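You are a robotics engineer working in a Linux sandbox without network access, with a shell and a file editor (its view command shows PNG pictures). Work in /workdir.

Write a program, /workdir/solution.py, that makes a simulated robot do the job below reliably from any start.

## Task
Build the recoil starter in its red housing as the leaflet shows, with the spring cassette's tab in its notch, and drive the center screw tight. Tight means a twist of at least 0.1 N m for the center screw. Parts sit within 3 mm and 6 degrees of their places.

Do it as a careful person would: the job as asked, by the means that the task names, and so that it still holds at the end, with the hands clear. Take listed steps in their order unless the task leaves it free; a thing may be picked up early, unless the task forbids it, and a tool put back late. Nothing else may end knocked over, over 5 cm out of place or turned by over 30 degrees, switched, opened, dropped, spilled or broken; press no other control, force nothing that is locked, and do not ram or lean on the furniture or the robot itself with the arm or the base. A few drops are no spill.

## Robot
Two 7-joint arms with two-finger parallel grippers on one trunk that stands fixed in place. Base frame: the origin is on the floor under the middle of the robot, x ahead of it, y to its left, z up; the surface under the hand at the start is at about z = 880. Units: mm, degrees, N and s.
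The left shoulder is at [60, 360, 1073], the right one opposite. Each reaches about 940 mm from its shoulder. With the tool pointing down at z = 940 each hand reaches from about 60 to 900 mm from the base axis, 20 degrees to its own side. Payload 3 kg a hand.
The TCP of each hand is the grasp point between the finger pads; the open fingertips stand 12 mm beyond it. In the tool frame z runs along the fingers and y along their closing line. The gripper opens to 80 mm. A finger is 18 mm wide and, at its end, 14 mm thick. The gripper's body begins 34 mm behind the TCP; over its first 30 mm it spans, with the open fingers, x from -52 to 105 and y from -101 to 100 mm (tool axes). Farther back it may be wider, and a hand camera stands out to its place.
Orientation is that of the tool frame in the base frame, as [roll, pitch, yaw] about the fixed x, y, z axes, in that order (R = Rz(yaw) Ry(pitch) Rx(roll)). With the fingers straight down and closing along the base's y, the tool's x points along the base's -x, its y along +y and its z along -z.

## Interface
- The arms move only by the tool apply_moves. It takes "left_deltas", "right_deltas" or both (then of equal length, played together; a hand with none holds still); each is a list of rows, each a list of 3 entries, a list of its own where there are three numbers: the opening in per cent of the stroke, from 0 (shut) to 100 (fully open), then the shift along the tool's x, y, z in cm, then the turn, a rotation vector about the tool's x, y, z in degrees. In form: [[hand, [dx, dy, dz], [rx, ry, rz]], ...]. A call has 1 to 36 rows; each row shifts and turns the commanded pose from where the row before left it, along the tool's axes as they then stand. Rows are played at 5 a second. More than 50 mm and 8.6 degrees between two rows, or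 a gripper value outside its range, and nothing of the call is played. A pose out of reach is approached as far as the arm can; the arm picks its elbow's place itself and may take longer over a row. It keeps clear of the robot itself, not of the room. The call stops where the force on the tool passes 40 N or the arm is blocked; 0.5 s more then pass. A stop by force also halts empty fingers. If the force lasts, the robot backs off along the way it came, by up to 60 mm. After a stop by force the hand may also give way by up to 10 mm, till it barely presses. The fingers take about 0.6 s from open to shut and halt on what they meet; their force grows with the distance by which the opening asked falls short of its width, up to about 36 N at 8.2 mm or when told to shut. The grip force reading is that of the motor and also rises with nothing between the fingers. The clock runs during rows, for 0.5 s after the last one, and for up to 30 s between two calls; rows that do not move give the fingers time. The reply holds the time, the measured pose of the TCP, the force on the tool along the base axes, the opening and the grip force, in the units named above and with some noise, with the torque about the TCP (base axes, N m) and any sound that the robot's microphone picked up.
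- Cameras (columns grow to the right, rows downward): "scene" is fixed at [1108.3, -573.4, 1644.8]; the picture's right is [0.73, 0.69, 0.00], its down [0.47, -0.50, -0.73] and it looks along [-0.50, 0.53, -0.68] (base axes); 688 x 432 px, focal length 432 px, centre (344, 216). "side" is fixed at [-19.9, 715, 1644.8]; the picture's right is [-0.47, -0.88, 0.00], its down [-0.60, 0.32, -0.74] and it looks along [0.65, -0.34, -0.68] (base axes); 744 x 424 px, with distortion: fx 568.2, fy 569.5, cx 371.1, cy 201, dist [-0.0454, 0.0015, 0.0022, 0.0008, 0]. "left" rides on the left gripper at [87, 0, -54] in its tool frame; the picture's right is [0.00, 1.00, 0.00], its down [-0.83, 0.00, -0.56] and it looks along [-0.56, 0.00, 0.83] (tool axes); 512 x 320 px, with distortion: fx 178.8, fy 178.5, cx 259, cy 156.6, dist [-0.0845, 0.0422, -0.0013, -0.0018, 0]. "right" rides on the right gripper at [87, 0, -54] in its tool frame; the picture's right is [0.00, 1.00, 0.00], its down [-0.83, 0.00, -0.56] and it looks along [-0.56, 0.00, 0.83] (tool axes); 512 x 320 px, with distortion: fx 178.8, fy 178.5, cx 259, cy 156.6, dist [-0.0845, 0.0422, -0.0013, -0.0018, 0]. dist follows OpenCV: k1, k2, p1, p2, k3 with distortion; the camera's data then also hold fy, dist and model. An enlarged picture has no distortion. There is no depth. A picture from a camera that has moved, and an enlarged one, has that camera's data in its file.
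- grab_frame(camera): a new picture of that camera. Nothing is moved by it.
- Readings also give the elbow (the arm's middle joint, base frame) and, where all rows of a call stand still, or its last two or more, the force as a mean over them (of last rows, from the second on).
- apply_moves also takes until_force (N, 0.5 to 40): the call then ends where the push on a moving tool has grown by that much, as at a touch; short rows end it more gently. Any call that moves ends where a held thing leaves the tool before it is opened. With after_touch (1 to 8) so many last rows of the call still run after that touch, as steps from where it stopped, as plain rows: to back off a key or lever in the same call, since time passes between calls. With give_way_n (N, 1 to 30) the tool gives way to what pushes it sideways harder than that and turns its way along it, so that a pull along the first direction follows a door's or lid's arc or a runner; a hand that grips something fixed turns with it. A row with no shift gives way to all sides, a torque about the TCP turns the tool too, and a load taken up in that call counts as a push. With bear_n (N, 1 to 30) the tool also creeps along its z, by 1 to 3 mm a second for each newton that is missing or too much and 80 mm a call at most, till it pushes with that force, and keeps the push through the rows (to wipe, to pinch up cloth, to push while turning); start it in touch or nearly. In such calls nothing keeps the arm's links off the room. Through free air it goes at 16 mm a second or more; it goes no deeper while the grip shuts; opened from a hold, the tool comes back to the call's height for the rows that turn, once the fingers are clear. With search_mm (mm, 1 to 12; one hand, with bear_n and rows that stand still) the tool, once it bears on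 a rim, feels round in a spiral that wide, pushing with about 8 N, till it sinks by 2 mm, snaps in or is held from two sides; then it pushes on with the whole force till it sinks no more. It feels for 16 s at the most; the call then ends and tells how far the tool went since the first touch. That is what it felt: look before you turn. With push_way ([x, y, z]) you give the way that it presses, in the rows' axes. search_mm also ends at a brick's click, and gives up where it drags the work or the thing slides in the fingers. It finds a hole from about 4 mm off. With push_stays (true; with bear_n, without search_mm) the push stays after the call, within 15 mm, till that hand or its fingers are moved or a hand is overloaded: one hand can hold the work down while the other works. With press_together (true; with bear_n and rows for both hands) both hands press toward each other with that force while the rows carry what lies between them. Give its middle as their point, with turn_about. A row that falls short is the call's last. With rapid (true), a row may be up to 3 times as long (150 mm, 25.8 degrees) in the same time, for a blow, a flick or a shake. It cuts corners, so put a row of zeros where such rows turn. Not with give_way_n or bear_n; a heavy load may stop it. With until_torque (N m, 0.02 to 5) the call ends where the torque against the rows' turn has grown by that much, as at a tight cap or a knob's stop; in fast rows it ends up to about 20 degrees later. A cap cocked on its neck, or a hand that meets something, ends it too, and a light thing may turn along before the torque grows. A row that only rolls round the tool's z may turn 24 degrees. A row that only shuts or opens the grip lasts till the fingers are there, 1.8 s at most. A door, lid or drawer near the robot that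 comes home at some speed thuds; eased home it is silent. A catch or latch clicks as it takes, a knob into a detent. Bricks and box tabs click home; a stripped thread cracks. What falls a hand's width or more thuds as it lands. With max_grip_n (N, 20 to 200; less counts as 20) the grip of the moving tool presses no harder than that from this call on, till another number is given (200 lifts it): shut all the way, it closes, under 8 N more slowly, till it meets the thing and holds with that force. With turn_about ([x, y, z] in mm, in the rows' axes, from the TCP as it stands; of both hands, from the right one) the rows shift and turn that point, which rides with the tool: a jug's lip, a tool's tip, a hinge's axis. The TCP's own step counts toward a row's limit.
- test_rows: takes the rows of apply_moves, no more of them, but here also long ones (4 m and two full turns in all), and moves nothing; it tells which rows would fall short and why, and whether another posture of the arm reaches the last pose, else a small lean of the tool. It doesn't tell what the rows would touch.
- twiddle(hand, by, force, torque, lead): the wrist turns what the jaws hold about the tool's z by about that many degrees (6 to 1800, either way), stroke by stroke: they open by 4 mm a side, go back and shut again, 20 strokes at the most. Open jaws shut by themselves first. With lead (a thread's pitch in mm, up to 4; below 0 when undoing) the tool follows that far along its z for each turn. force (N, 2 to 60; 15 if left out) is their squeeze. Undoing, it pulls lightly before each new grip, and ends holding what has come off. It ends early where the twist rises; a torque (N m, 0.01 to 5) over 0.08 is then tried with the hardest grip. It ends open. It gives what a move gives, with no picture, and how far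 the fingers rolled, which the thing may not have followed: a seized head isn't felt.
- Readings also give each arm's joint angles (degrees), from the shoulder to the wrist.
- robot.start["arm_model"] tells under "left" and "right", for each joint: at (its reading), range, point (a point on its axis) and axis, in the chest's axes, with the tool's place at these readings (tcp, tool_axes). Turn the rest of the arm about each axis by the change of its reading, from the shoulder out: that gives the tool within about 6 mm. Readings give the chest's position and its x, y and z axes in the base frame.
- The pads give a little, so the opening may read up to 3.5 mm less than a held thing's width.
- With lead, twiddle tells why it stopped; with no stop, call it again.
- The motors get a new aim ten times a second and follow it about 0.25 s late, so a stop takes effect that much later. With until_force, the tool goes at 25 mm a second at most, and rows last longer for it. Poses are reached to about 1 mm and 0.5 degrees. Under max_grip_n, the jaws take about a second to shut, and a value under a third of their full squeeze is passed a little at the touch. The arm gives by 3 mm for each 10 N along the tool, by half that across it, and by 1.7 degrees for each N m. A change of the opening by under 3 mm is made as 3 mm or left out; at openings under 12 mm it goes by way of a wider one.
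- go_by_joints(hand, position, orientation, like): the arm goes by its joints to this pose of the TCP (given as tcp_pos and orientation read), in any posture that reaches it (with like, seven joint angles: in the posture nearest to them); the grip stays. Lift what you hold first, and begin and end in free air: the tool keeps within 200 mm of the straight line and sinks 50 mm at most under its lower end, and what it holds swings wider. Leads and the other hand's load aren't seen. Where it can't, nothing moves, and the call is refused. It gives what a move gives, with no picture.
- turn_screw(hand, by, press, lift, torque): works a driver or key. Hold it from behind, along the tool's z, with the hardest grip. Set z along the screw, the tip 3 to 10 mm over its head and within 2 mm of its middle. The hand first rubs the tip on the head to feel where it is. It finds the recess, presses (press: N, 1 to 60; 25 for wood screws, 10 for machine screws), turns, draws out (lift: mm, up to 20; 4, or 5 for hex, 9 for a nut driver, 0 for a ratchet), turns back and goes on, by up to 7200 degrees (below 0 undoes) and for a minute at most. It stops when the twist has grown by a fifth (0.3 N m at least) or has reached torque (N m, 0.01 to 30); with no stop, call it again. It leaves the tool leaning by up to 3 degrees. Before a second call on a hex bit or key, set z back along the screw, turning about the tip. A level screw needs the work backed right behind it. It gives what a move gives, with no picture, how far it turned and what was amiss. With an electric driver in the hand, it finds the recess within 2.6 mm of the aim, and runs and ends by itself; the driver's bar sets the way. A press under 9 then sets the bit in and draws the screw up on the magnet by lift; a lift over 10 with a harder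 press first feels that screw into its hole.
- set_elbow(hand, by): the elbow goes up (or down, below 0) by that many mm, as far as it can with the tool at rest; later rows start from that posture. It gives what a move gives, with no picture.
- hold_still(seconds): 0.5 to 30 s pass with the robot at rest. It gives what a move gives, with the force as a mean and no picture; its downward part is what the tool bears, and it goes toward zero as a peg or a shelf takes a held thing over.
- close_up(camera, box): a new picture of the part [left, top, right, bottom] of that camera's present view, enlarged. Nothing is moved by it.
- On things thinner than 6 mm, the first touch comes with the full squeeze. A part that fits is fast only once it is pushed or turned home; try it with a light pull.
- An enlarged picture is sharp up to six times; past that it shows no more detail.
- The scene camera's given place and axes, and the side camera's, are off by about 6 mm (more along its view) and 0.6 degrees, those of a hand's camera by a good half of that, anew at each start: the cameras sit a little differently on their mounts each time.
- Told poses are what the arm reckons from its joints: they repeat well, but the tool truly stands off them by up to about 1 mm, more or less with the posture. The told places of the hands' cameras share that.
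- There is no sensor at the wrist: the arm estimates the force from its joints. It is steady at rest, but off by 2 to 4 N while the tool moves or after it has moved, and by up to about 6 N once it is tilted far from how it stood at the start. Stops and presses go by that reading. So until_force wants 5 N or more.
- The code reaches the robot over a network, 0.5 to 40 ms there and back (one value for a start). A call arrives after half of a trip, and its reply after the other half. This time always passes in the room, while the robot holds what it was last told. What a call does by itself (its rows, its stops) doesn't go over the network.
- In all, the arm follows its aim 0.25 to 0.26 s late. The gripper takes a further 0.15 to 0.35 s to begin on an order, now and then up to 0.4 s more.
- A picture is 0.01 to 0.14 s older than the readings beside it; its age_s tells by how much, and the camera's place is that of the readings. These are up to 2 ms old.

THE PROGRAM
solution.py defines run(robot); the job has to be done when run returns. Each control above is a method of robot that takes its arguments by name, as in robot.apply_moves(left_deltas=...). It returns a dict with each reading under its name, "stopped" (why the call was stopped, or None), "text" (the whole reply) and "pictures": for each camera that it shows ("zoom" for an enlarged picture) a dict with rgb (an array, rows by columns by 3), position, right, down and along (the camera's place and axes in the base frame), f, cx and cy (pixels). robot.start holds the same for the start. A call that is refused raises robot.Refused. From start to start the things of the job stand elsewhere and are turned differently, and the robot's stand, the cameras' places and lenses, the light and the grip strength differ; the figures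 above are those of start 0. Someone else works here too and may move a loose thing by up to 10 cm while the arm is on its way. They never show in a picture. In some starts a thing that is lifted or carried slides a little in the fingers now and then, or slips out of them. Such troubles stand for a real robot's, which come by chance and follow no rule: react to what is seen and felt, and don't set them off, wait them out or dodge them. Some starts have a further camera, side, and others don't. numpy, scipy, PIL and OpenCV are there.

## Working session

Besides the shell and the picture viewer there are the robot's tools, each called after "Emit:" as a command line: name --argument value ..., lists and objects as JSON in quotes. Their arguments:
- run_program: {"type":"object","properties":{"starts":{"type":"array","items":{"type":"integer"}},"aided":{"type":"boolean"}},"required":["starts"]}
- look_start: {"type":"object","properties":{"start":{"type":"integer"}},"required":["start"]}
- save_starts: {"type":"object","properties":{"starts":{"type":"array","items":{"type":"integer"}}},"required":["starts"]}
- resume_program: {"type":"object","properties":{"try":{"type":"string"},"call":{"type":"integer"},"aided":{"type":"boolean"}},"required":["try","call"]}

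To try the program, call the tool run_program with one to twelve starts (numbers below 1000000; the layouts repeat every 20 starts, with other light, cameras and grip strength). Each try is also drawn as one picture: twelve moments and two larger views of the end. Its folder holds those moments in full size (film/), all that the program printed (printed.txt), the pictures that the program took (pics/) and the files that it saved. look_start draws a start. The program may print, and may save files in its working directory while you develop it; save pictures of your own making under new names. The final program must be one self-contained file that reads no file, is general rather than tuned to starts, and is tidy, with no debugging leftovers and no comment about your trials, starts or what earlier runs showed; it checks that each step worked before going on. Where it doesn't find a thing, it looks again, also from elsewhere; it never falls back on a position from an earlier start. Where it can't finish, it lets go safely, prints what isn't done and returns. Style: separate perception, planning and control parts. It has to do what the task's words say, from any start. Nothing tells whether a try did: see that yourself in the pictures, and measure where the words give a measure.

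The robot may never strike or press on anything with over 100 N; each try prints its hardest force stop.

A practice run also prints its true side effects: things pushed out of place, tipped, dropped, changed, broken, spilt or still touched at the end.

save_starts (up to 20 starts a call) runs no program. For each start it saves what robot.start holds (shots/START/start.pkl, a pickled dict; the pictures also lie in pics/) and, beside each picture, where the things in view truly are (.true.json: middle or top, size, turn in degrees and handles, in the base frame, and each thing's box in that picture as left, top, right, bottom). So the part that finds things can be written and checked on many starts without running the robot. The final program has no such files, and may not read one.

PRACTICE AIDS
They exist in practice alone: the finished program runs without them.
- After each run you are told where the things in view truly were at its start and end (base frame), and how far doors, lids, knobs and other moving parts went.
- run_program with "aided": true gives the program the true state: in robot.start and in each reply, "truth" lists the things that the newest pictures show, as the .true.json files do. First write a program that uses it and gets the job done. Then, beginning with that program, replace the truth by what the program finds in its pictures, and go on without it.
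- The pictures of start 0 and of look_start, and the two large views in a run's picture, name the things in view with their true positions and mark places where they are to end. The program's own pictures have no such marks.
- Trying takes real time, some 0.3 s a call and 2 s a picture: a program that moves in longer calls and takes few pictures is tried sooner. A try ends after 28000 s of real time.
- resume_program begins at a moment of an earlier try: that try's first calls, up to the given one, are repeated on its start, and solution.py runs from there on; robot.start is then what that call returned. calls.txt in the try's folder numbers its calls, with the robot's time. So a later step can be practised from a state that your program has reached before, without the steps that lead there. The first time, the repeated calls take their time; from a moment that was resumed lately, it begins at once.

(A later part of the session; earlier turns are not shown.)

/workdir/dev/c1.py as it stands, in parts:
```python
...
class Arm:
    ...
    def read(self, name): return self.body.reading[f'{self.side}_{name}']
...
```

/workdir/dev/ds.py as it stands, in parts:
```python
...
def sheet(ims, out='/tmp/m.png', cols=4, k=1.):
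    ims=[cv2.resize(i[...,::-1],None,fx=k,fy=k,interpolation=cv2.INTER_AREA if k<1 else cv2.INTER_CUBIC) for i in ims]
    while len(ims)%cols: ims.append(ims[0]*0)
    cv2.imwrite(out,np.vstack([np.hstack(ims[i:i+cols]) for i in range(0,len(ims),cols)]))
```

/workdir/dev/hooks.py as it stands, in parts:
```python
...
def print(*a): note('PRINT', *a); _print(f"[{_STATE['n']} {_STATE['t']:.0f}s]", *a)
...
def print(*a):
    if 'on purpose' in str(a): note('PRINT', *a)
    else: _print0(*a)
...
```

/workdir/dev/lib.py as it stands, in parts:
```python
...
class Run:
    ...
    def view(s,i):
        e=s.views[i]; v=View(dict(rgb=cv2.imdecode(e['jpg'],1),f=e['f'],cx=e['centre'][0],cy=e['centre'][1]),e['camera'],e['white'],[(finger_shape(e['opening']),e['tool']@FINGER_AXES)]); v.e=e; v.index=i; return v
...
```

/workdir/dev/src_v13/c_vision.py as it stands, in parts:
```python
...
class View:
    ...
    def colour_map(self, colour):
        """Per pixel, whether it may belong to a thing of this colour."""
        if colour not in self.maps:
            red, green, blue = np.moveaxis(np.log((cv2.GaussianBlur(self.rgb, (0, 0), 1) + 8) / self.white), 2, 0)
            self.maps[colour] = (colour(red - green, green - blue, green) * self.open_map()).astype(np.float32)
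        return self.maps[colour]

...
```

```bash
cd /workdir; cat dev/src/e_control.py
```

```text
# ---------------------------------------------------------------------------
# Control: the arms, and the steps of the job
# ---------------------------------------------------------------------------

PATIENCE = 30     # for the setbacks in one step
LIKELY = 0.3      # a wide view's likeness that is worth a closer look
PLAUSIBLE = 0.42  # the support at which a thing may be what is looked for
DISTINCT = 0.56   # the support that no look-alike reaches
CERTAIN = 0.5     # the support at which a thing that is followed is believed to be there
FAINT = 0.35      # below this support, it is not where it was expected
ASIDES = (-55, 55)
OUT_OF_REACH = 'out of reach'
PECKS = np.vstack([np.zeros(3), 0.7 * heading(np.array([0, 120, 240])), 1.3 * heading(np.array([60, 180, 300]))])


class Setback(Exception):
    """Something went wrong that another attempt may mend."""
    weight = 1


class Stuck(Setback):
    """A thing cannot be found, or cannot be got at."""
    weight = 6

    def __init__(self, item, trouble):
        super().__init__(f'the {item.part.name} {trouble}')
        self.item = item


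class Slid(Setback):
    """What a part is to go onto is not where it was."""

    def __init__(self, item):
        super().__init__(f'the {item.part.name} is no longer where it was')


class Unfinished(Exception):
    """The job cannot go on."""


class Body:
    """The robot, with the newest of each of its readings."""

    def __init__(self, robot):
        self.robot, self.readings = robot, dict(robot.start)

    def call(self, control, **arguments):
        try:
            reply = getattr(self.robot, control)(**arguments)
        except self.robot.Refused as refusal:
            raise Setback(f'{control} was refused: {refusal}') from refusal
        self.readings.update(reply)
        return reply


@dataclass
class Hold:
    """What a hand holds: its pose in the tool frame, the opening on it, and where it came from."""
    item: Item
    frame: np.ndarray
    opening: float
    source: np.ndarray

    @property
    def least_opening(self):
        """A thing that shifts between the pads may let them close a little, but no farther than this."""
        return self.opening - max(4, self.opening / 4)


class Arm:
    """One arm with its gripper and its camera."""

    def __init__(self, body, side):
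        self.body, self.side = body, side
        self.lens = body.robot.start['pictures'][side]
        self.told_mount = inverse(self.pose) @ camera_pose(self.lens)
        self.mount, self.white = self.told_mount, None
        self.aim, self.gap, self.hold = self.pose, self.opening, None

    def reading(self, name):
        return self.body.readings[f'{self.side}_{name}']

    @property
    def pose(self):
        turn = Rotation.from_euler('xyz', self.reading('orientation'), degrees=True)
        return pose(self.reading('tcp_pos'), turn.as_rotvec(degrees=True))

    @property
    def opening(self):
        return self.reading('opening')

    @property
    def load(self):
        """Points all over what the hand holds, in the tool frame."""
        return placed(self.hold.frame, self.hold.item.part.shape.hull) if self.hold else np.zeros((0, 3))

    def row(self, shift=(0, 0, 0), turn=(0, 0, 0)):
        per_cent = min(100, 100 * self.gap / FULL_OPENING)
        return [float(per_cent), [float(value) / 10 for value in shift], [float(value) for value in turn]]

    def play(self, rows, end=None, **options):
        """Plays rows that lead to this end and tells why they stopped, if they did; a lost load is a setback."""
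        reply = self.body.call('apply_moves', **{f'{self.side}_deltas': rows}, **options)
        end = self.aim if end is None else end
        short, off = OUT_OF_REACH in reply['text'], max(difference(end, self.pose)) > 4
        stopped = reply['stopped'] or (OUT_OF_REACH if short and off else None)
        self.aim = self.pose if stopped or short or off or 'bear_n' in options else end
        if self.hold and (self.opening < self.hold.least_opening or 'left the tool' in (stopped or '')):
            item, self.hold = self.hold.item, None
            item.pose, item.fallen, item.whereabouts = None, True, origin(self.pose)
            self.grip(self.opening + SPARE)
            raise Setback(f'the {item.part.name} slipped out of the fingers')
        return stopped

    def move(self, *tools, step=40.0, swing=8.0, **options):
        """Goes through these tool poses in straight lines; the step and the swing are per row."""
        while tools:
            tools = [tool for leg in zip((self.aim, *tools), tools) for tool in between(*leg, step, swing)]
            chunk, tools = tools[:36], tools[36:]
            changes = [inverse(start) @ end for start, end in zip((self.aim, *chunk), chunk)]
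            stopped = self.play([self.row(origin(change), turn_of(change)) for change in changes], chunk[-1], **options)
            if stopped:
                return stopped
        return None

    def shift(self, offset, **options):
        return self.move(shifted(self.aim, offset), **options)

    def rise(self, height):
        """Goes straight up by this much, however hard the tool was pushed down before."""
        tool = shifted(self.pose, height * UP)
        for _ in range(3):
            if origin(self.pose)[2] < origin(tool)[2] - 4:
                self.move(tool, step=2)

    def settle(self, tool, point=FINGERTIP * UP):
        """Goes to a pose and works off the error at one point of the tool.

        Each correction comes with a small rise, which frees the joints' friction.
        """
        if self.move(tool, step=5, until_force=15):
            self.shift(5 * UP)
            raise Setback(f'the {self.side} hand met something')
        for _ in range(5):
            miss, turn = point_in(tool, point) - point_in(self.pose, point), turn_of(tool @ inverse(self.pose))
            if length(miss[:2]) < 0.25 and abs(miss[2]) < 0.6 and length(turn) < 0.6:
                break
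            better = shifted(turned(self.aim, 0.7 * turn * (length(turn) > 0.3), point_in(self.aim, point)), 0.7 * miss)
            self.move(shifted(better, 3 * UP), better)
        if difference(self.pose, tool)[0] > 3:
            raise Setback(f'the {self.side} hand did not get to its place')
        self.aim = tool

    def grip(self, gap, **options):
        """Opens or shuts the fingers and waits till they stand still."""
        self.gap = gap
        for _ in range(4):
            before = self.opening
            self.play([self.row()] * 3, **options)
            if abs(self.opening - before) < 0.3 or abs(self.opening - gap) < 1:
                break

    def pause(self):
        """Stands still for a moment, and so notices a lost load."""
        self.play([self.row()])

    def release(self, gap):
        self.hold = None
        self.grip(gap)

    def twiddle(self, turns, lead):
        """Turns what stands between the fingers; tells whether it became too hard."""
        reply = self.body.call('twiddle', hand=self.side, by=float(360 * turns), lead=lead, force=15)
        self.aim, self.gap = self.pose, self.opening
        return 'too hard' in reply['text']

    @property
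    def wound_up(self):
        """Whether the upper arm has turned over, which leaves the shoulder little room to move."""
        return abs(self.reading('joint angles')[2]) > 75

    @property
    def overstretched(self):
        """Whether the elbow has gone through straight, from where rows cannot draw the arm in."""
        return self.reading('joint angles')[3] < 15

    def go_by_joints(self, tool, posture):
        orientation = Rotation.from_matrix(tool[:3, :3]).as_euler('xyz', degrees=True)
        self.body.call('go_by_joints', hand=self.side, position=origin(tool).tolist(),
                       orientation=orientation.tolist(), like=posture)
        self.aim = self.pose

    def unwind(self, tool):
        """Goes to this pose in the posture that the arm had at first."""
        self.go_by_joints(tool, list(self.body.robot.start[f'{self.side}_joint angles']))

    def draw_in(self, tool):
        """Goes to this pose, a little nearer to the shoulder, whichever way the elbow is bent."""
        if self.move(tool, step=10) and self.overstretched:
            posture = list(self.reading('joint angles'))
            self.go_by_joints(tool, [*posture[:3], 60, *posture[4:]])

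    @property
    def torque(self):
        """The twist on the hand about the vertical."""
        return self.reading('moment')[2]

    def picture(self, point, radius):
        """An enlarged picture of what is round a point."""
        local = point_in(inverse(self.pose @ self.mount), point)
        focal, depth = self.lens['f'], max(local[2], 20)
        flat = np.clip(local[:2] / depth, -1.3, 1.3)
        k1, k2 = self.lens.get('dist', (0, 0))[:2]
        centre = [self.lens['cx'], self.lens['cy']] + focal * flat * (1 + k1 * flat @ flat + k2 * (flat @ flat) ** 2)
        size = np.array(self.lens['rgb'].shape[1::-1])
        half = size / 2 * np.clip(2 * radius * focal * np.hypot(1, flat[1]) / depth / size[1], 1 / 6, 1)
        centre = np.clip(centre, half, size - half)
        box = [int(round(value)) for value in (*(centre - half), *(centre + half))]
        return self.body.call('close_up', camera=self.side, box=box)['pictures']['zoom']

    @property
    def fingers(self):
        """The fingers, as things that block a view."""
        return [(finger_shape(self.opening), self.pose @ FINGER_AXES)]

    def view(self, point, radius):
        picture = self.picture(point, radius)
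        return View(picture, camera_pose(picture) @ inverse(self.told_mount) @ self.mount, self.white, self.fingers)

    def calibrate(self):
        """Learns from the fingers how the camera sits; tells whether they showed well."""
        pictures, openings = [], []
        for gap, sides in ((76, (-44, 44)), (18, (0,))):
            self.grip(gap)
            pictures += [self.picture(point_in(self.pose, (0, side, 2)), 16.5) for side in sides]
            openings += [self.opening] * len(sides)
        self.mount, self.white, support = calibrate(pictures, openings, self.told_mount)
        self.gap = FULL_OPENING
        return support > CERTAIN


class Crew:
    """Both arms, on routes over the kit and out of each other's way."""

    def __init__(self, robot):
        self.body, self.bench = Body(robot), Bench()
        self.planner = Planner(robot.start, self.bench)
        self.arms = {side: Arm(self.body, side) for side in self.planner.reach}

    def reach(self, arm):
        return self.planner.reach[arm.side]

    def other(self, arm):
        return next(other for other in self.arms.values() if other is not arm)

    def nearer(self, point):
        """Of the free arms, the one nearer to the point."""
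        arm = self.arms[self.planner.nearer_arm(point)]
        return self.other(arm) if arm.hold else arm

    def cross(self, arm, tool):
        """Rises, crosses over to a tool pose and sinks to it; tells why it stopped, if it did."""
        route = self.reach(arm).route(arm.aim, tool, self.bench.ceiling, arm.load)
        pace = {'step': 25, 'swing': 5} if arm.hold else {}
        for leg, options in ((route[:1], {'step': 15}), (route[1:-1], pace), (route[-1:], {'step': 10})):
            stopped = sum(difference(arm.aim, leg[-1])) > 1.5 and arm.move(*leg, **options)
            if stopped:
                return stopped
        return None

    def travel(self, arm, tool, alone=True):
        """Goes to a tool pose; where the arm falls short, it draws in and goes on from there."""
        if alone:
            self.park(self.other(arm), self.planner.intrudes(arm.side, tool))
        if alone and not arm.hold:
            self.unwind(arm)
        for _ in range(3):
            stopped = self.cross(arm, tool)
            if stopped != OUT_OF_REACH:
                break
            arm.draw_in(self.reach(arm).within(shifted(arm.aim, 10 * UP), 30))
            self.unwind(arm)
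        if stopped:
            arm.shift(30 * UP, step=5)
            raise Setback(f'the {arm.side} hand was stopped on its way')

    def unwind(self, arm):
        """Gives a wound-up arm its plain posture again, well away from everything."""
        if arm.wound_up:
            retreat = self.planner.retreat(arm.side)
            self.cross(arm, retreat)
            if origin(arm.pose)[2] > self.bench.level + 160:
                with suppress(Setback):
                    arm.unwind(retreat)

    def park(self, arm, far=False):
        places = [self.planner.parking(arm.side), self.planner.retreat(arm.side)][far:]
        if arm.hold:
            places = [self.planner.waiting(arm.side, arm.aim, arm.load)]
        if all(difference(arm.aim, place)[0] > 30 for place in places):
            self.travel(arm, places[0], alone=False)


class Scout:
    """Moves the cameras about, and keeps the bench's poses up to date."""

    def __init__(self, crew):
        self.crew, self.bench, self.planner = crew, crew.bench, crew.planner

    def calibrate(self):
        for arm in self.crew.arms.values():
            for yaw, lean in ((0, -30), (40, -10), (-40, -10)):
                self.crew.travel(arm, pointing_down(origin(self.planner.parking(arm.side)), yaw, lean), alone=False)
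                if arm.calibrate():
                    break

    def views(self, arm, point, radii, height=CLEAR_HEIGHT, asides=ASIDES):
        """Views of a point, of each radius, from each side."""
        views = []
        for aside in np.subtract(asides, self.planner.beyond(point, SIDE_ROOM - np.ptp(asides) / 2)):
            self.crew.travel(arm, self.planner.viewpoint(arm.side, point, height, aside))
            views += [arm.view(point, radius) for radius in radii]
        return views

    def overview(self, spot, radius=130):
        return self.views(self.crew.nearer(spot), spot, [radius], LOOKOUT_HEIGHT, [0])[0]

    def examine(self, item, frame, tidy):
        """Has a close look at what seems to be the item in this pose."""
        part, middle = item.part, point_in(frame, item.part.shape.middle)
        views = self.views(self.crew.nearer(middle), middle, [min(part.shape.radius + 15, 115)])
        found = identify(part, tidy, views, frame, self.bench.besides(item), self.bench.ground)
        if part is HOUSING:
            found.pose = oriented_housing(views, found.pose)
        if any(length(mirage - middle) < part.shape.radius + 20 for mirage in item.mirages):
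            found.support -= 0.15
        found.support += 0.15 * self.bench.beside_reel(item, found.pose) - self.bench.is_twin(item, found.pose)
        return found

    def pick_out(self, item, views, tidy):
        """Examines what looks most like the item in these wide views; returns the best fit."""
        bench, best = self.bench, Fit(None, 0.0)
        guesses = [pair for view in views
                   for pair in guess(item.part, tidy, view, bench.table, bench.besides(item), bench.ground)
< truncated lines 347-530 >
...is not None:
            self.scout.follow_board()
        self.let_go()

    def let_go(self):
        """Puts back whatever a hand still holds or, failing that, lays it down where the hand is."""
        for arm in self.crew.arms.values():
            with suppress(Setback):
                if arm.hold:
                    self.set_down(arm, arm.hold.source)
            with suppress(Setback):
                if arm.hold:
                    arm.shift((self.bench.table - lowest(arm.hold.item.part.shape, arm.pose @ arm.hold.frame)) * UP,
                              step=3, until_force=6)
                    self.release(arm)

    def withdraw(self):
        self.let_go()
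        for arm in self.crew.arms.values():
            with suppress(Setback):
                self.crew.park(arm)

    def find_kit(self):
        self.scout.calibrate()
        self.scout.survey()

    def close_on(self, arm, item, frame, plan, away, others, slack):
        """From a short way off: a last look at the item, then the fingers go round it and shut.

        Returns the item's pose as seen.
        """
        part = item.part
        views = [arm.view(point_in(frame, part.shape.middle), min(part.shape.radius + 10, 100))]
        seen = track(part.at_rest(frame), views, frame, others, slack)
        strayed = difference(seen.pose @ plan.grasp, frame @ plan.grasp)[0] > 6 + part.shape.radius / 25
        if seen.support < FAINT and views[0].unblocked(placed(frame, part.shape.core), others).mean() < 0.4:
            seen.pose = frame
        elif seen.support < FAINT or strayed:
            item.mirages.append(point_in(frame, part.shape.middle))
            raise Setback(f'the {part.name} is no longer where it was')
        tool = seen.pose @ plan.grasp
        item.refused.append(tool)
        arm.settle(shifted(tool, 14 * away))
        stopped = arm.move(tool, step=2, until_force=8)
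        if not stopped or difference(arm.pose, tool)[0] < max(3, part.shape.radius / 15):
            if stopped:
                arm.shift(away)
            arm.grip(0, max_grip_n=part.grip)
            if -plan.shrink < arm.opening - plan.width < 2:
                item.refused, item.mirages = [], []
                return seen.pose
            arm.grip(min(arm.opening, plan.width) + SPARE)
        arm.shift(15 * away, step=4)
        raise Setback(f'the fingers did not get a hold on the {part.name}')

    def take(self, item, plan):
        """Picks the item up as planned; returns the arm."""
        arm = self.crew.arms[plan.side]
        arm.gap, away = plan.width + SPARE, way_out(item.pose @ plan.grasp)
        item.refused.append(item.pose @ plan.grasp)
        self.crew.travel(arm, shifted(item.pose @ plan.grasp, APPROACH * away))
        item.refused.pop()
        slack = 1.2, 0.7, 0.5, 2 * bool(item.part.period)
        frame = self.close_on(arm, item, item.pose, plan, away, self.bench.besides(item), slack)
        arm.hold = Hold(item, inverse(arm.pose) @ frame, arm.opening, plan.goal if item.perched else frame)
        item.pose = None
        item.seated = item.doubtful = item.fallen = item.perched = False
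        item.home = frame if item.home is None else item.home
        arm.shift(16 * UP, step=4)
        return arm

    def pass_on(self, giver, plan):
        """Holds the item out for the other hand, which takes it over; returns that arm."""
        hold, taker, onward = giver.hold, self.crew.other(giver), plan.onward
        shape = hold.item.part.shape
        self.crew.travel(giver, plan.goal @ inverse(hold.frame))
        frame = giver.pose @ hold.frame
        tool, taker.gap = frame @ onward.grasp, onward.width + SPARE
        self.crew.travel(taker, tool @ pose(-STAND_OFF * UP), alone=False)
        try:
            taker.move(tool @ pose(-APPROACH * UP), step=12)
            giver.pause()
            frame = self.close_on(taker, hold.item, frame, onward, -axis(tool), giver.fingers, (1.5, 1.5, 3, 3))
        except Setback:
            taker.move(tool @ pose(-STAND_OFF * UP), step=12)
            raise
        upright = moved_to(onward.goal, origin(hold.source))
        upright = shifted(upright, (lowest(shape, hold.source) - lowest(shape, upright)) * UP)
        taker.hold = Hold(hold.item, inverse(taker.pose) @ frame, taker.opening, upright)
        giver.release(plan.width + SPARE)
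        giver.move(giver.aim @ pose(-20 * UP), step=4)
        giver.move(giver.aim @ pose(-STAND_OFF * UP), step=15)
        return taker

    def release(self, arm):
        """Opens a little and rises off the item."""
        item = arm.hold.item
        item.pose, item.refused = arm.pose @ arm.hold.frame, []
        arm.release(arm.hold.opening + 7)
        arm.shift(15 * UP, step=4)

    def set_down(self, arm, frame):
        tool = frame @ inverse(arm.hold.frame)
        self.crew.travel(arm, shifted(tool, 18 * UP))
        arm.settle(shifted(tool, 14 * UP))
        arm.move(shifted(tool, -4 * UP), step=2, until_force=6)
        self.release(arm)

    def lay_out(self, item):
        """Lays the item back in its old place, or else out in the open; tells whether there was a way to."""
        fits_its_rack = item.part.standing is None or tilt_of(item.pose) < 10
        homeward = item.home is not None and not item.at_home() and fits_its_rack
        plan = homeward and self.planner.homing(item) or self.planner.removal(item)
        if plan:
            self.set_down(self.take(item, plan), plan.goal)
        return plan is not None

    def push_clear(self, item):
        """Pushes or drags the item toward the open with shut fingers; tells whether there was a way to."""
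        plan = self.planner.nudge(item)
        if plan is None:
            return False
        arm, start = self.crew.arms[plan.side], item.pose @ plan.grasp
        arm.gap = plan.width
        item.nudged.append(start)
        self.crew.travel(arm, shifted(start, APPROACH * UP))
        arm.settle(shifted(start, 14 * UP))
        if arm.move(start, step=2, until_force=8):
            arm.shift(-plan.press * UP)
        arm.shift(origin(plan.goal) - origin(item.pose), step=3, until_force=10)
        arm.shift(15 * UP, step=4)
        item.pose, item.whereabouts, item.refused = None, origin(plan.goal), []
        return True

    def get_at(self, item):
        """Finds the item, and pushes it elsewhere where the fingers keep failing on it."""
        self.scout.locate(item)
        if self.bench.beside_reel(item, item.pose):
            raise Stuck(item, 'has fallen in beside the reel')
        if len(item.refused) > 2 and self.push_clear(item):
            self.get_at(item)
        elif len(item.refused) > 4:
            item.refused = []
            raise Stuck(item, 'gives the fingers no hold')

    def move_aside(self, item):
        if not (self.lay_out(item) or self.push_clear(item)):
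            raise Stuck(item, 'cannot be taken as it lies')

    def fetch(self, item, planning):
        """Finds the item and picks it up, after moving it if it lies badly; returns the arm and the plan."""
        for _ in range(4):
            self.get_at(item)
            plan = not item.perched and planning(item)
            if plan:
                return self.take(item, plan), plan
            self.move_aside(item)
        raise Setback(f'the {item.part.name} still lies badly')

    def take_out(self, item):
        """Brings the item out of the housing, if it is in there."""
        for _ in range(4):
            if self.bench.may_be_inside(item):
                self.get_at(item)
            if not self.bench.may_be_inside(item):
                item.buried = False
                return
            self.move_aside(item)
        raise Setback(f'the {item.part.name} is still in the housing')

    def push_home(self, arm, goal):
        """Pushes the held item down, afresh from where it catches while that helps; returns how proud it stays."""
        heights = [origin(arm.pose @ arm.hold.frame)[2] - origin(goal)[2]]
        for _ in range(3):
            stopped = arm.shift(-(heights[-1] + 3.5) * UP, step=1.5, until_force=8)
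            heights.append(origin(arm.pose @ arm.hold.frame)[2] - origin(goal)[2])
            if not stopped or heights[-1] < 2 or heights[-2] - heights[-1] < 4:
                break
        return heights[-1]

    def insert(self, arm, goal):
        """Lines the held item up over its seat and pushes it home."""
        item = arm.hold.item
        self.crew.travel(arm, shifted(goal @ inverse(arm.hold.frame), (item.part.entry + 7) * UP))
        for count, peck in enumerate(PECKS):
            self.scout.measure_fit(arm)
            goal = item.goal(arm.pose @ arm.hold.frame)
            tool = shifted(goal @ inverse(arm.hold.frame), peck)
            arm.settle(shifted(tool, (item.part.entry + 3) * UP), origin(arm.hold.frame))
            proud = self.push_home(arm, goal)
            if proud < min(0.55 * item.part.entry, 2 + count / 2):
                arm.move(shifted(item.goal(goal, exact=True) @ inverse(arm.hold.frame), max(proud, 0) * UP), step=1)
                return
            arm.move(shifted(tool, (item.part.entry + 7) * UP), step=4)
        raise Setback(f'the {item.part.name} does not go in')

    def fit(self, item):
        """Brings one part to its seat, after clearing what is in its way, and checks that it sits there."""
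        for cover in self.bench.above(item):
            self.take_out(cover)
        if not item.untouched:
            self.scout.locate(item)
            if item.sits(shift=4.5, turn=8) and self.scout.confirm(item):
                return
        arm, plan = self.fetch(item, self.planner.delivery)
        if plan.onward:
            arm, plan = self.pass_on(arm, plan), plan.onward
        self.insert(arm, plan.goal)
        self.release(arm)
        if not self.scout.confirm(item):
            raise Setback(f'the {item.part.name} does not sit in its place')

    def dig_out(self):
        """Takes out all that is on the reel, the reel, and then what has fallen in beside it."""
        for item in sorted(self.bench.above(self.bench.cassette), key=lambda item: item.buried):
            self.take_out(item)

    def assemble(self, last):
        """Fits the parts that do not sit yet, in their order, up to this one."""
        steps = self.bench.steps
        try:
            if self.shaken:
                for item in self.bench.exposed:
                    self.scout.confirm(item)
                self.shaken = any(item.home is not None and not item.seated for item in steps)
            if any(item.buried for item in steps):
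                self.dig_out()
            for item in steps[:steps.index(last) + 1]:
                if not item.seated:
                    self.fit(item)
        except Stuck as stuck:
            stuck.item.forget_if_doubtful()
            stuck.item.buried |= self.bench.reel.seated and self.bench.may_be_inside(stuck.item)
            raise

    def run_in(self):
        """Turns the screw down with the fingers."""
        if not self.bench.screw.seated:
            self.assemble(self.bench.screw)
        arm = self.crew.nearer(self.bench.screw.middle)
        for _ in range(8):
            arm.gap = SCREW.jaws[0].width + SPARE
            self.crew.travel(arm, shifted(self.planner.over_screw(arm.side), 14 * UP))
            self.scout.refit_base(self.bench.screw, [arm.view(self.bench.plate.middle, 32)], self.bench.screw.pose)
            left, tool = self.bench.thread_left, self.planner.over_screw(arm.side)
            arm.settle(shifted(tool, 7 * UP))
            arm.move(tool, step=2, until_force=8)
            hard = arm.twiddle(min(left / PITCH + 0.7, 2.7), PITCH)
            arm.shift(12 * UP, step=4)
            self.bench.screw.pose = shifted(self.bench.screw.pose, -min(left, 2.7 * PITCH) * UP)
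            self.bench.screw.seated = self.scout.inspect(self.bench.screw)
            if not self.bench.screw.seated:
                raise Setback('the screw does not show in its hole')
            if self.bench.thread_left < (1.0 if hard else 0.3):
                return
        raise Unfinished('the screw does not run in')

    def tighten(self):
        driver = self.bench.driver
        arm, plan = self.fetch(driver, lambda item: self.planner.driving(item.pose))
        try:
            for _ in range(8):
                self.stand_on_screw(arm, plan)
                if self.stroke(arm):
                    self.crew.park(self.crew.other(arm))
                    return
        finally:
            driver.perched = driver.fallen
        raise Setback('the screw does not get tight')

    def stand_on_screw(self, arm, plan):
        """Sets the held driver upright, with its tip on the middle of the screw's head."""
        self.crew.travel(arm, shifted(plan.goal @ inverse(arm.hold.frame), 14 * UP), alone=False)
        for _ in range(4):
            self.scout.measure_bit(arm)
            miss = origin(plan.goal) - origin(arm.pose @ arm.hold.frame)
            arm.settle(shifted(plan.goal @ inverse(arm.hold.frame), 5 * UP), origin(arm.hold.frame))
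            if length(miss[:2]) < 1.2:
                break
        if length(origin(plan.grasp @ arm.hold.frame)) > 16:
            raise Setback('the screwdriver has slid too far in the fingers')
        if not arm.shift(-18 * UP, step=1, until_force=6):
            raise Setback('the bit does not meet the screw')

    def stroke(self, arm):
        """Turns the driver on under a light push and lifts it off; tells whether the screw was tight."""
        tip, down = origin(arm.hold.frame).tolist(), (-UP @ arm.pose[:3, :3]).tolist()

        def turn(angle):
            rows = [arm.row(turn=np.multiply(down, angle / 4))] * 4 + [arm.row()] * 2
            arm.play(rows, turn_about=tip, bear_n=10, push_way=down)
            return arm.torque

        idle = loaded = turn(0)
        for _ in range(round(STROKE / 6)):
            loaded = turn(6)
            if loaded > idle + 2.2 * TIGHT:
                break
        turn(-6)
        arm.rise(15)
        return loaded - arm.torque > TIGHT

    def put_driver_back(self):
        driver = self.bench.driver
        self.let_go()
        for _ in range(3):
            self.scout.follow_board()
            self.scout.locate(driver)
            if driver.at_home():
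                return
            arm, plan = self.fetch(driver, self.planner.homing)
            self.set_down(arm, plan.goal)
        raise Unfinished('the screwdriver does not stay in its place')


def run(robot):
    builder = Builder(robot)
    steps = builder.steps()
    try:
        while steps:
            builder.persist(steps[0][1])
            del steps[0]
        print('The starter is built and its screw is tight.')
    except Exception as reason:
        print(f'Stopped: {reason}. Not done: {", ".join(name for name, _ in steps)}.')
    finally:
        builder.withdraw()
```

```bash
cd /workdir; sed -n 338,535p dev/src/e_control.py
```

```text
            found.support -= 0.15
        found.support += 0.15 * self.bench.beside_reel(item, found.pose) - self.bench.is_twin(item, found.pose)
        return found

    def pick_out(self, item, views, tidy):
        """Examines what looks most like the item in these wide views; returns the best fit."""
        bench, best = self.bench, Fit(None, 0.0)
        guesses = [pair for view in views
                   for pair in guess(item.part, tidy, view, bench.table, bench.besides(item), bench.ground)
                   if pair[1] > LIKELY and self.planner.in_reach(item.part, pair[0])]
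        for frame, _ in sorted(guesses, key=lambda pair: -pair[1])[:6]:
            with suppress(Setback):
                best = max(best, self.examine(item, frame, tidy))
            if best.support > DISTINCT:
                break
        return best

    def search(self, item, spots, tidy=False):
        """Looks over these spots until the item is found.

        The longer that takes, the less support will do; but a sighting far from where the item was lost counts less.
        """
        item.pose, best = None, Fit(None, 0.0)
        for count, spot in enumerate(spots):
            with suppress(Setback):
                found = self.pick_out(item, [self.overview(spot)], tidy)
                if found.pose is not None and item.whereabouts is not None:
                    found.support -= np.clip((length((origin(found.pose) - item.whereabouts)[:2]) - 150) / 1500, 0, 0.1)
                best = max(best, found)
            if best.support > max(DISTINCT - 0.025 * count, PLAUSIBLE):
                item.pose, item.doubtful = best.pose, best.support < DISTINCT
                return
        item.mirages = []
        raise Stuck(item, 'is nowhere to be seen')

    def locate(self, item):
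        """Finds the item where it was last seen, or else round about."""
        if item.seated and self.confirm(item) or item.perched and self.find_on_screw(item):
            return
        if item.pose is not None:
            if not item.doubtful:
                item.whereabouts = item.middle
            found = self.examine(item, item.pose, item.untouched)
            stayed = length(point_in(found.pose, item.part.shape.middle) - item.middle) < 4
            if found.support > (PLAUSIBLE if stayed else DISTINCT):
                item.pose = found.pose
                return
        centre = origin(self.bench.housing.pose) if item.whereabouts is None else item.whereabouts
        self.search(item, self.planner.lookouts(centre))

    def survey(self):
        """Finds the housing, and then what lies beside it, from large to small."""
        picture = self.crew.body.robot.start['pictures']['scene']
        hints = guess(HOUSING, True, View(picture, camera_pose(picture), np.full(3, 200)), TABLE_HEIGHT, [], [])
        spots = [origin(frame) for frame, _ in hints if self.planner.in_reach(HOUSING, frame)]
        self.search(self.bench.housing, spots[:2] + self.planner.lookouts(self.planner.straight_ahead), True)
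        views = [self.overview(origin(self.bench.housing.pose) + side * 200 * Y) for side in (1, -1)]
        for item in sorted(self.bench.items[1:], key=lambda item: -item.part.shape.radius):
            found = self.pick_out(item, views, True)
            item.pose = found.pose if found.support > PLAUSIBLE else None
        self.bench.share_out_pawls()

    def refit_base(self, item, views, frame):
        """Measures what the item sits on or is to sit on, with the item in this pose."""
        base, others = item.base, [*self.bench.besides(item.base, item), (item.part.shape, frame)]
        slack = 1.5, 1.5, 0.3, 1.5 * bool(base.part.period)
        found = track(base.part.shape, views, levelled(base.pose), others, slack)
        if found.support < CERTAIN:
            raise Slid(base)
        self.bench.update_assembly(base, found.pose)

    def inspect(self, item):
        """Measures an item that was put on its seat, and what it sits on; tells whether it showed there."""
        part, housing, views = item.part, self.bench.housing, []
        for aside in ASIDES:
            pair = self.views(self.crew.nearer(item.middle), item.middle, (part.shape.radius + 10, 88), asides=[aside])
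            align(pair, HOUSING.shape, housing.pose, self.bench.besides(housing))
            views += pair
        if item.base is not housing:
            self.refit_base(item, views, item.pose)
        others = self.bench.besides(item)
        found = track(part.at_rest(item.pose), views, item.pose, others, (1.5, 2, 2, 3 * bool(part.period)))
        found = respun(part, views, found, others)
        item.pose = found.pose
        return found.support > CERTAIN

    def confirm(self, item):
        """Looks whether the item sits in its place."""
        item.seated = True
        try:
            item.seated = self.inspect(item) and item.sits()
        except Setback:
            item.seated = False
        return item.seated

    def follow_board(self):
        """Looks whether the housing is still where it was; if not, the whole board has slid."""
        before = self.bench.housing.pose
        for spot in self.planner.lookouts(origin(before)):
            frame = slid_housing(self.overview(spot, 190), moved_to(before, spot))
            views = self.views(self.crew.nearer(origin(frame)), origin(frame) + 30 * UP, [100])
            found = track(RIM, views, frame, [], (3, 0.5, 0.1, 3))
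            if found.support > FAINT:
                break
        else:
            raise Stuck(self.bench.housing, 'is nowhere to be seen')
        if found.support > CERTAIN and sum(difference(found.pose, before)) > 3:
            change = found.pose @ inverse(before)
            self.bench.move_board(change)
            for hold in filter(None, (arm.hold for arm in self.crew.arms.values())):
                hold.source = change @ hold.source

    def measure_fit(self, arm):
        """With an item held over its seat, measures both."""
        item = arm.hold.item
        frame = arm.pose @ arm.hold.frame
        seat = np.r_[item.base.middle[:2], origin(item.goal(frame))[2]]
        views = [arm.view(origin(frame), max(item.part.shape.radius + 8, 22)),
                 arm.view(seat, min(item.base.part.shape.radius + 5, 85))]
        slack = 1.2, 1, 2, 2 * bool(item.part.period)
        found = track(item.part.shape, views, frame, self.bench.besides(item), slack)
        if found.support > FAINT:
            arm.hold.frame = inverse(arm.pose) @ found.pose
        self.refit_base(item, views, arm.pose @ arm.hold.frame)

    def side_views(self, arm, point, radius, rise=0):
        """Views from the side of a point over the screw, each set right by the plate and the screw."""
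        plate, screw, views = self.bench.plate, self.bench.screw, []
        for tool in self.planner.side_views(arm.side, screw.middle + rise * UP):
            self.crew.travel(arm, tool, alone=False)
            views.append(arm.view(point, radius))
            if not align(views[-1:], PLATE.shape, plate.pose, [(SCREW.standing, screw.pose)]):
                raise Slid(plate)
            align(views[-1:], SCREW.standing, screw.pose, [], 0.3)
        return views

    def find_on_screw(self, item):
        """Looks whether the item stands in the screw's head."""
        driving, foot = self.crew.arms[DRIVING_HAND], point_in(self.bench.screw.pose, (HEAD_TOP - 2) * UP)
        self.crew.park(driving)
        item.pose = None
        with suppress(Slid):
            found = leaning(item.part, self.side_views(self.crew.other(driving), foot + 130 * UP, 130, 160), foot)
            item.pose = found.pose if found.support > PLAUSIBLE else None
        item.perched = item.pose is not None
        return item.perched

    def measure_bit(self, arm):
        """With the other hand's camera, measures the held driver's tip against the screw's head."""
        frame = arm.pose @ arm.hold.frame
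        views = self.side_views(self.crew.other(arm), origin(frame) + 8 * UP, 38)
        bit = track(DRIVER.shape, views, frame, [], (4, 2, 1.5, 0))
        if bit.support < FAINT:
            raise Setback('the bit does not show over the screw')
        pads = point_in(frame, DRIVING_JAW.point)
        frame = turned(frame, swing(origin(frame) - pads, origin(bit.pose) - pads), pads)
        arm.hold.frame = inverse(arm.pose) @ moved_to(frame, origin(bit.pose))


class Builder:
    """The steps of the job."""

    def __init__(self, robot):
        self.crew = Crew(robot)
        self.bench, self.planner, self.scout = self.crew.bench, self.crew.planner, Scout(self.crew)
        self.shaken = False

    def steps(self):
        """What is to be done, in order: its name and the method that does it."""
        return [('find the kit', self.find_kit),
                *((f'fit the {item.part.name}', partial(self.assemble, item)) for item in self.bench.steps),
                ('run the screw in', self.run_in),
                ('drive the screw tight', self.tighten),
                ('put the screwdriver back', self.put_driver_back)]

    def persist(self, step):
        patience, mishap = PATIENCE, None
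        while patience > 0:
            try:
                if mishap:
                    self.recover(mishap)
                return step()
            except Setback as setback:
                patience, mishap = patience - setback.weight, setback
        raise Unfinished(f'too much went wrong, and now {mishap}')

    def recover(self, mishap):
        """Frees the hands and finds the board again; that comes first if the board may have slid."""
        print(f'Trying again: {mishap}.')
        self.shaken = True
        if not isinstance(mishap, Slid):
            self.let_go()
        if self.bench.housing.pose is not None:
            self.scout.follow_board()
        self.let_go()

    def let_go(self):
        """Puts back whatever a hand still holds or, failing that, lays it down where the hand is."""
```

```bash
cd /workdir; cat dev/lib.py; ls runs/068_start156 runs/068_start156/pics | head -30; grep -n "^SCREW\|def blue\|def black\|def red\|def yellow\|def brass\|def steel\|def grey\|def gold\|def white\|^def .*(rg\|^[A-Z]* = Part" -A4 dev/src/b_models.py | head -120
```

```text
import sys, os, pickle, glob
os.chdir('/workdir'); sys.path.insert(0,'/workdir/dev')
for _f in sorted(glob.glob('dev/src/[a-z]_*.py')): exec(compile(open(_f).read(),_f,'exec'))
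from ds import RUNS, log, sheet
np.set_printoptions(suppress=True, linewidth=190, precision=2)
_a=np.degrees(np.arcsin(.5628)); _r=np.radians(_a)
MOUNT=np.eye(4); MOUNT[:3,3]=[86.6,0,-53.6]; MOUNT[:3,:3]=np.array([[0,1,0],[-np.cos(_r),0,-np.sin(_r)],[-np.sin(_r),0,np.cos(_r)]]).T
def draw(view, items, others=(), k=1., gain=1.):
    im=cv2.resize(np.clip(view.rgb*gain,0,255).astype(np.uint8),None,fx=k,fy=k,interpolation=cv2.INTER_CUBIC)
    for shape,frame in items:
        p,_=visible_contours(shape,frame,view,others)
        for u in view.pixels(placed(frame,p)): cv2.circle(im,tuple(int(a) for a in np.clip((u*k-.5)*16,-1e5,1e5)),14,(0,255,0),-1,cv2.LINE_AA,4)
    return im
def vec(T): return np.r_[origin(T),turn_of(T)]
def calib(L,h):
    E=[e for e in L if e['tag']=='finger' and e['hand']==h]
    S=[(finger_shape(e['last'][h+'_opening']),View(e['pic'],MOUNT)) for e in E]
    g=np.arange(-10,10.1,1); F=pose(np.array(list(itertools.product(g,g,g))))@FINGER_AXES
    sc=sum(likeness(s,F,v,1,None,2) for s,v in S)/3; T=F[sc.argmax()]
    f=fit(S,T,[5,5,5,.35,.35,.35],pivot=point_in(inverse(T),origin(MOUNT)),reaches=(1,.6,.4,.3,.3))
    mount=FINGER_AXES@inverse(f.pose)@MOUNT
    s,v=S[2]; p=np.array([[sg*(9+11.8),z,8.74] for sg in(-1,1) for z in range(-3,8)])
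    white=np.median(v.lookup(cv2.GaussianBlur(v.rgb,(0,0),2),v.pixels(placed(f.pose,p))),0)+8
    return mount,white
def tool_of(e): return camera_pose(e['pic'])@inverse(MOUNT)
def mkview(e,cal):
    h=e['hand']; T=tool_of(e); v=View(e['pic'],T@cal[h][0],cal[h][1],[(finger_shape(e['last'][h+'_opening']),T@FINGER_AXES)]); v.tool=T; v.e=e; return v
def rect(v,c,z,half,n=600,gain=1):
    g=np.linspace(-half,half,n); Yy,Xx=np.meshgrid(g,g)
    uv=v.pixels(np.stack([c[0]-Xx,c[1]-Yy,0*Xx+z],-1)).astype(np.float32)-.5
    return np.clip(cv2.remap(v.rgb,uv,None,cv2.INTER_CUBIC)*gain,0,255).astype(np.uint8)
SHAPES={p.name+k:s for p in (HOUSING,CASSETTE,REEL,COLLAR,PAWL,PLATE,SCREW,DRIVER) for s,k in ((p.shape,''),(p.standing,'*')) if s}
SHAPES['rim']=RIM
PARTS={p.name:p for p in (HOUSING,CASSETTE,REEL,COLLAR,PAWL,PLATE,SCREW,DRIVER)}
class Run:
    def __init__(s,name):
        s.name=name; d=pickle.load(open(f'runs/{name}/log.pkl','rb')); s.views,s.fits=d['views'],d['fits']
    def view(s,i):
        e=s.views[i]; v=View(dict(rgb=cv2.imdecode(e['jpg'],1),f=e['f'],cx=e['centre'][0],cy=e['centre'][1]),e['camera'],e['white'],[(finger_shape(e['opening']),e['tool']@FINGER_AXES)]); v.e=e; v.index=i; return v
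    def args(s,k):
        f=s.fits[k]; return (PARTS if f['kind']=='identify' else SHAPES)[f['name']],[s.view(i) for i in f['views']],f['frame'],[(SHAPES[n],T) for n,T in f['others'] if n]
    def show(s,k,T=None,gain=1.3):
        f=s.fits[k]; what,V,_,O=s.args(k); T=f['pose'] if T is None else T
        return [draw(v,[(what.at_rest(T) if isinstance(what,Part) else what,T)],O,gain=gain) for v in V]
def truth(e,name): return [(t['centre'],t['yaw'],t['tilt']) for t in e['truth'] or [] if name in t['name']]
runs/068_start156:
calls.txt
events.txt
film
film.png
log.pkl
pics
printed.txt
solution.py

runs/068_start156/pics:
000_left.json
000_left.png
000_right.json
000_right.png
000_scene.json
000_scene.png
000_side.json
000_side.png
003_zoom.json
003_zoom.png
004_zoom.json
004_zoom.png
007_zoom.json
007_zoom.png
010_zoom.json
010_zoom.png
011_zoom.json
011_zoom.png
014_zoom.json
166:def red(redness, yellowness, lightness):
167-    return redness > 0.45
168-
169-
170-def green(redness, yellowness, lightness):
--
174:def yellow(redness, yellowness, lightness):
175-    return (yellowness > 0.27 + 1.05 * redness) & (redness > -0.06) & (redness < 0.8)
176-
177-
178-def deep_yellow(redness, yellowness, lightness):
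--
183:def grey(redness, yellowness, lightness):
184-    return (np.abs(redness) < 0.13) & (np.abs(yellowness) < 0.16)
185-
186-
187-def mirroring(redness, yellowness, lightness):
--
211:def steel(redness, yellowness, lightness):
212-    return (np.abs(redness) < 0.16) & (yellowness < 0.16)
213-
214-
215-def polished_steel(*tones):
--
219:def black(redness, yellowness, lightness):
220-    """Counts less where it glares."""
221-    return steel(redness, yellowness, lightness) * np.clip(-lightness / 0.5, 0, 1)
222-
223-
--
275:HOUSING = Part('housing', housing_shape(), red, period=360, rests=[UP], mark=(red, (0, 0, 20), 75))
276:CASSETTE = Part('spring cassette', cassette_shape(), polished_steel, period=360, rests=[UP, -UP], entry=47,
277-                jaws=[Jaw((0, 0, 8), None, 56), Jaw((0, 0, 1.5), None, 56, cost=4)],
278-                mark=(bright_steel, (0, 0, 8), 25), rolls=True)
279:REEL = Part('rope reel', reel_shape(), black, period=180, rests=[UP], entry=37,
280-            jaws=[Jaw((0, 0, 20.5), None, 57.8)])
281:COLLAR = Part('friction collar', collar_shape(), ivory, period=0, rests=[UP, X], entry=14,
282-              jaws=[Jaw((0, 0, 8), None, 22.9), Jaw((10, 0, 4.8), UP, 9.6)],
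283-              mark=(bright_ivory, (0, 0, 4.7), 12))
284:PAWL = Part('pawl', pawl_shape(with_pin=True), yellow, period=360, rests=[UP, Y, -Y, -UP], entry=8,
285-            jaws=[Jaw((10.2, -2.1, 7), heading(-10), 30, lean=30), Jaw((14, 0, 4.5), UP, 9.1),
286-                  Jaw((0, 0, -4.5), None, 7), Jaw((14, 0, 8), Y, 8.6, cost=8)],
287-            standing=pawl_shape(with_pin=False), mark=(deep_yellow, (9, 0, 4), 10))
288:PLATE = Part('friction plate', plate_shape(), yellow, period=0, rests=[UP, -UP], entry=4,
289-             jaws=[Jaw((0, 0, 9), None, 25.8), Jaw((0, 0, 1), None, 53.8, cost=4)],
290-             mark=(deep_yellow, (0, 0, 5), 27))
291:SCREW = Part('center screw', screw_shape(with_shank=True), silver, period=0, rests=[UP, X + 0.17 * UP, -UP], entry=8,
292-             jaws=[Jaw((0, 0, 16), None, 10.8), Jaw((0, 0, 4), None, 6)],
293-             standing=screw_shape(with_shank=False), mark=(cool_grey, (0, 0, 15), 6))
294:DRIVER = Part('screwdriver', driver_shape(), handle_colours, period=0, rests=[X + 0.05 * UP],
295-              jaws=[Jaw((0, 0, 168), None, 32.5)],
296-              mark=(green, (0, 0, 113), 12))
297-
298-DRIVING_JAW = Jaw((0, 0, 168), None, 32.5, lean=50)
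```

```bash
cd /workdir; sed -n 160,274p dev/src/b_models.py; cat > /tmp/a.py <<'EOF'
__name__='x'; exec(open('/workdir/dev/lib.py').read())
r=Run('068_start156')
ims=[]
for i in (3,4,111):
    v=r.view(i); print(i,v.white,v.eye)
    ims.append(np.clip(v.rgb,0,255).astype(np.uint8))
    ims.append((np.dstack([v.colour_map(cool_grey)]*3)*255).astype(np.uint8))
sheet(ims,cols=2)
EOF
OMP_NUM_THREADS=1 python /tmp/a.py
```

```text
REEL_GAP = Shape([Round(72, 5, 60, 56)])


# Colours are judged against the fingers' white, by the logarithms of red over
# green, of green over blue and of green itself.

def red(redness, yellowness, lightness):
    return redness > 0.45


def green(redness, yellowness, lightness):
    return (redness < -0.15) & (yellowness > 0.12)


def yellow(redness, yellowness, lightness):
    return (yellowness > 0.27 + 1.05 * redness) & (redness > -0.06) & (redness < 0.8)


def deep_yellow(redness, yellowness, lightness):
    """Counts more, the deeper it is than the wood in a glare."""
    return yellow(redness, yellowness, lightness) * np.clip((yellowness - 1.05 * redness - 0.2) / 0.4, 0, 1)


def grey(redness, yellowness, lightness):
    return (np.abs(redness) < 0.13) & (np.abs(yellowness) < 0.16)


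def mirroring(redness, yellowness, lightness):
    """Bare metal that mirrors the red housing counts less, the redder it is."""
    return np.maximum(1 - redness, 0) * (redness > 0.13) * (yellowness < 0.1)


def silver(redness, yellowness, lightness):
    return grey(redness, yellowness, lightness) * (lightness > -0.6) + mirroring(redness, yellowness, lightness)


def cool_grey(redness, yellowness, lightness):
    """Counts more, the cooler it is than the wood in a glare."""
    plain = grey(redness, yellowness, lightness) * np.exp(-10 * np.maximum(redness + yellowness, 0))
    return (plain + mirroring(redness, yellowness, lightness) * (yellowness < 0.05)) * (lightness > -1)


def ivory(redness, yellowness, lightness):
    return (redness > -0.03) & (redness < 0.16) & (yellowness > -0.02) & (yellowness < 0.22) & (lightness > -0.75)


def bright_ivory(redness, yellowness, lightness):
    """Counts more, the lighter it is than black plastic in a glare."""
    return ivory(redness, yellowness, lightness) * np.exp(4 * np.minimum(lightness, 0))


def steel(redness, yellowness, lightness):
    return (np.abs(redness) < 0.16) & (yellowness < 0.16)


def polished_steel(*tones):
    return np.maximum(steel(*tones), mirroring(*tones))


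def black(redness, yellowness, lightness):
    """Counts less where it glares."""
    return steel(redness, yellowness, lightness) * np.clip(-lightness / 0.5, 0, 1)


def bright_steel(redness, yellowness, lightness):
    """Counts more, the lighter and bluer it is than black plastic."""
    return steel(redness, yellowness, lightness) * np.exp(np.minimum(lightness - 3 * yellowness, 0))


def handle_colours(*tones):
    return green(*tones) | grey(*tones)


@dataclass(eq=False)
class Jaw:
    """A way to pinch a part."""
    point: tuple        # between the pads
    direction: tuple    # of closing; None is any across the part's axis
    width: float
    lean: float = 180   # how far the tool may lean from that axis
    cost: float = 0     # if it holds less well than another


@dataclass(eq=False)
class Part:
    """A kind of thing, and what the program knows about it."""
    name: str
    shape: Shape
    colour: object
    period: float        # it is the same after this turn about z; 0 if it is round
    rests: list          # its own directions that may point up when it lies about
    jaws: list = ()
    entry: float = 0     # how far it slides in its fit until it is seated
    standing: Shape = None  # what shows of it when it stands upright, if that needs a hole
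    mark: tuple = None   # colour, middle and radius of the patch by which it is spotted from afar
    rolls: bool = False  # it may stay on its edge after a fall

    def __post_init__(self):
        self.mark = self.mark or (self.colour, self.shape.middle, self.shape.radius)

    @property
    def grip(self):
        """A small part would shoot out of a hard grip if it slipped."""
        return GENTLE_GRIP if self.shape.radius < 30 else FULL_GRIP

    @property
    def bare_rests(self):
        """The rests that need no hole."""
        return self.rests[1:] if self.standing else self.rests

    def at_rest(self, frame):
        """What shows of the part when it rests in this pose."""
        return self.standing if self.standing and tilt_of(frame) < 10 else self.shape


3 [179.5 175.  173.5] [ 686.87  202.05 1110.07]
4 [233.5 226.5 222. ] [ 684.54 -235.3  1116.77]
111 [233.5 226.5 222. ] [ 685.26 -228.77 1116.46]
```

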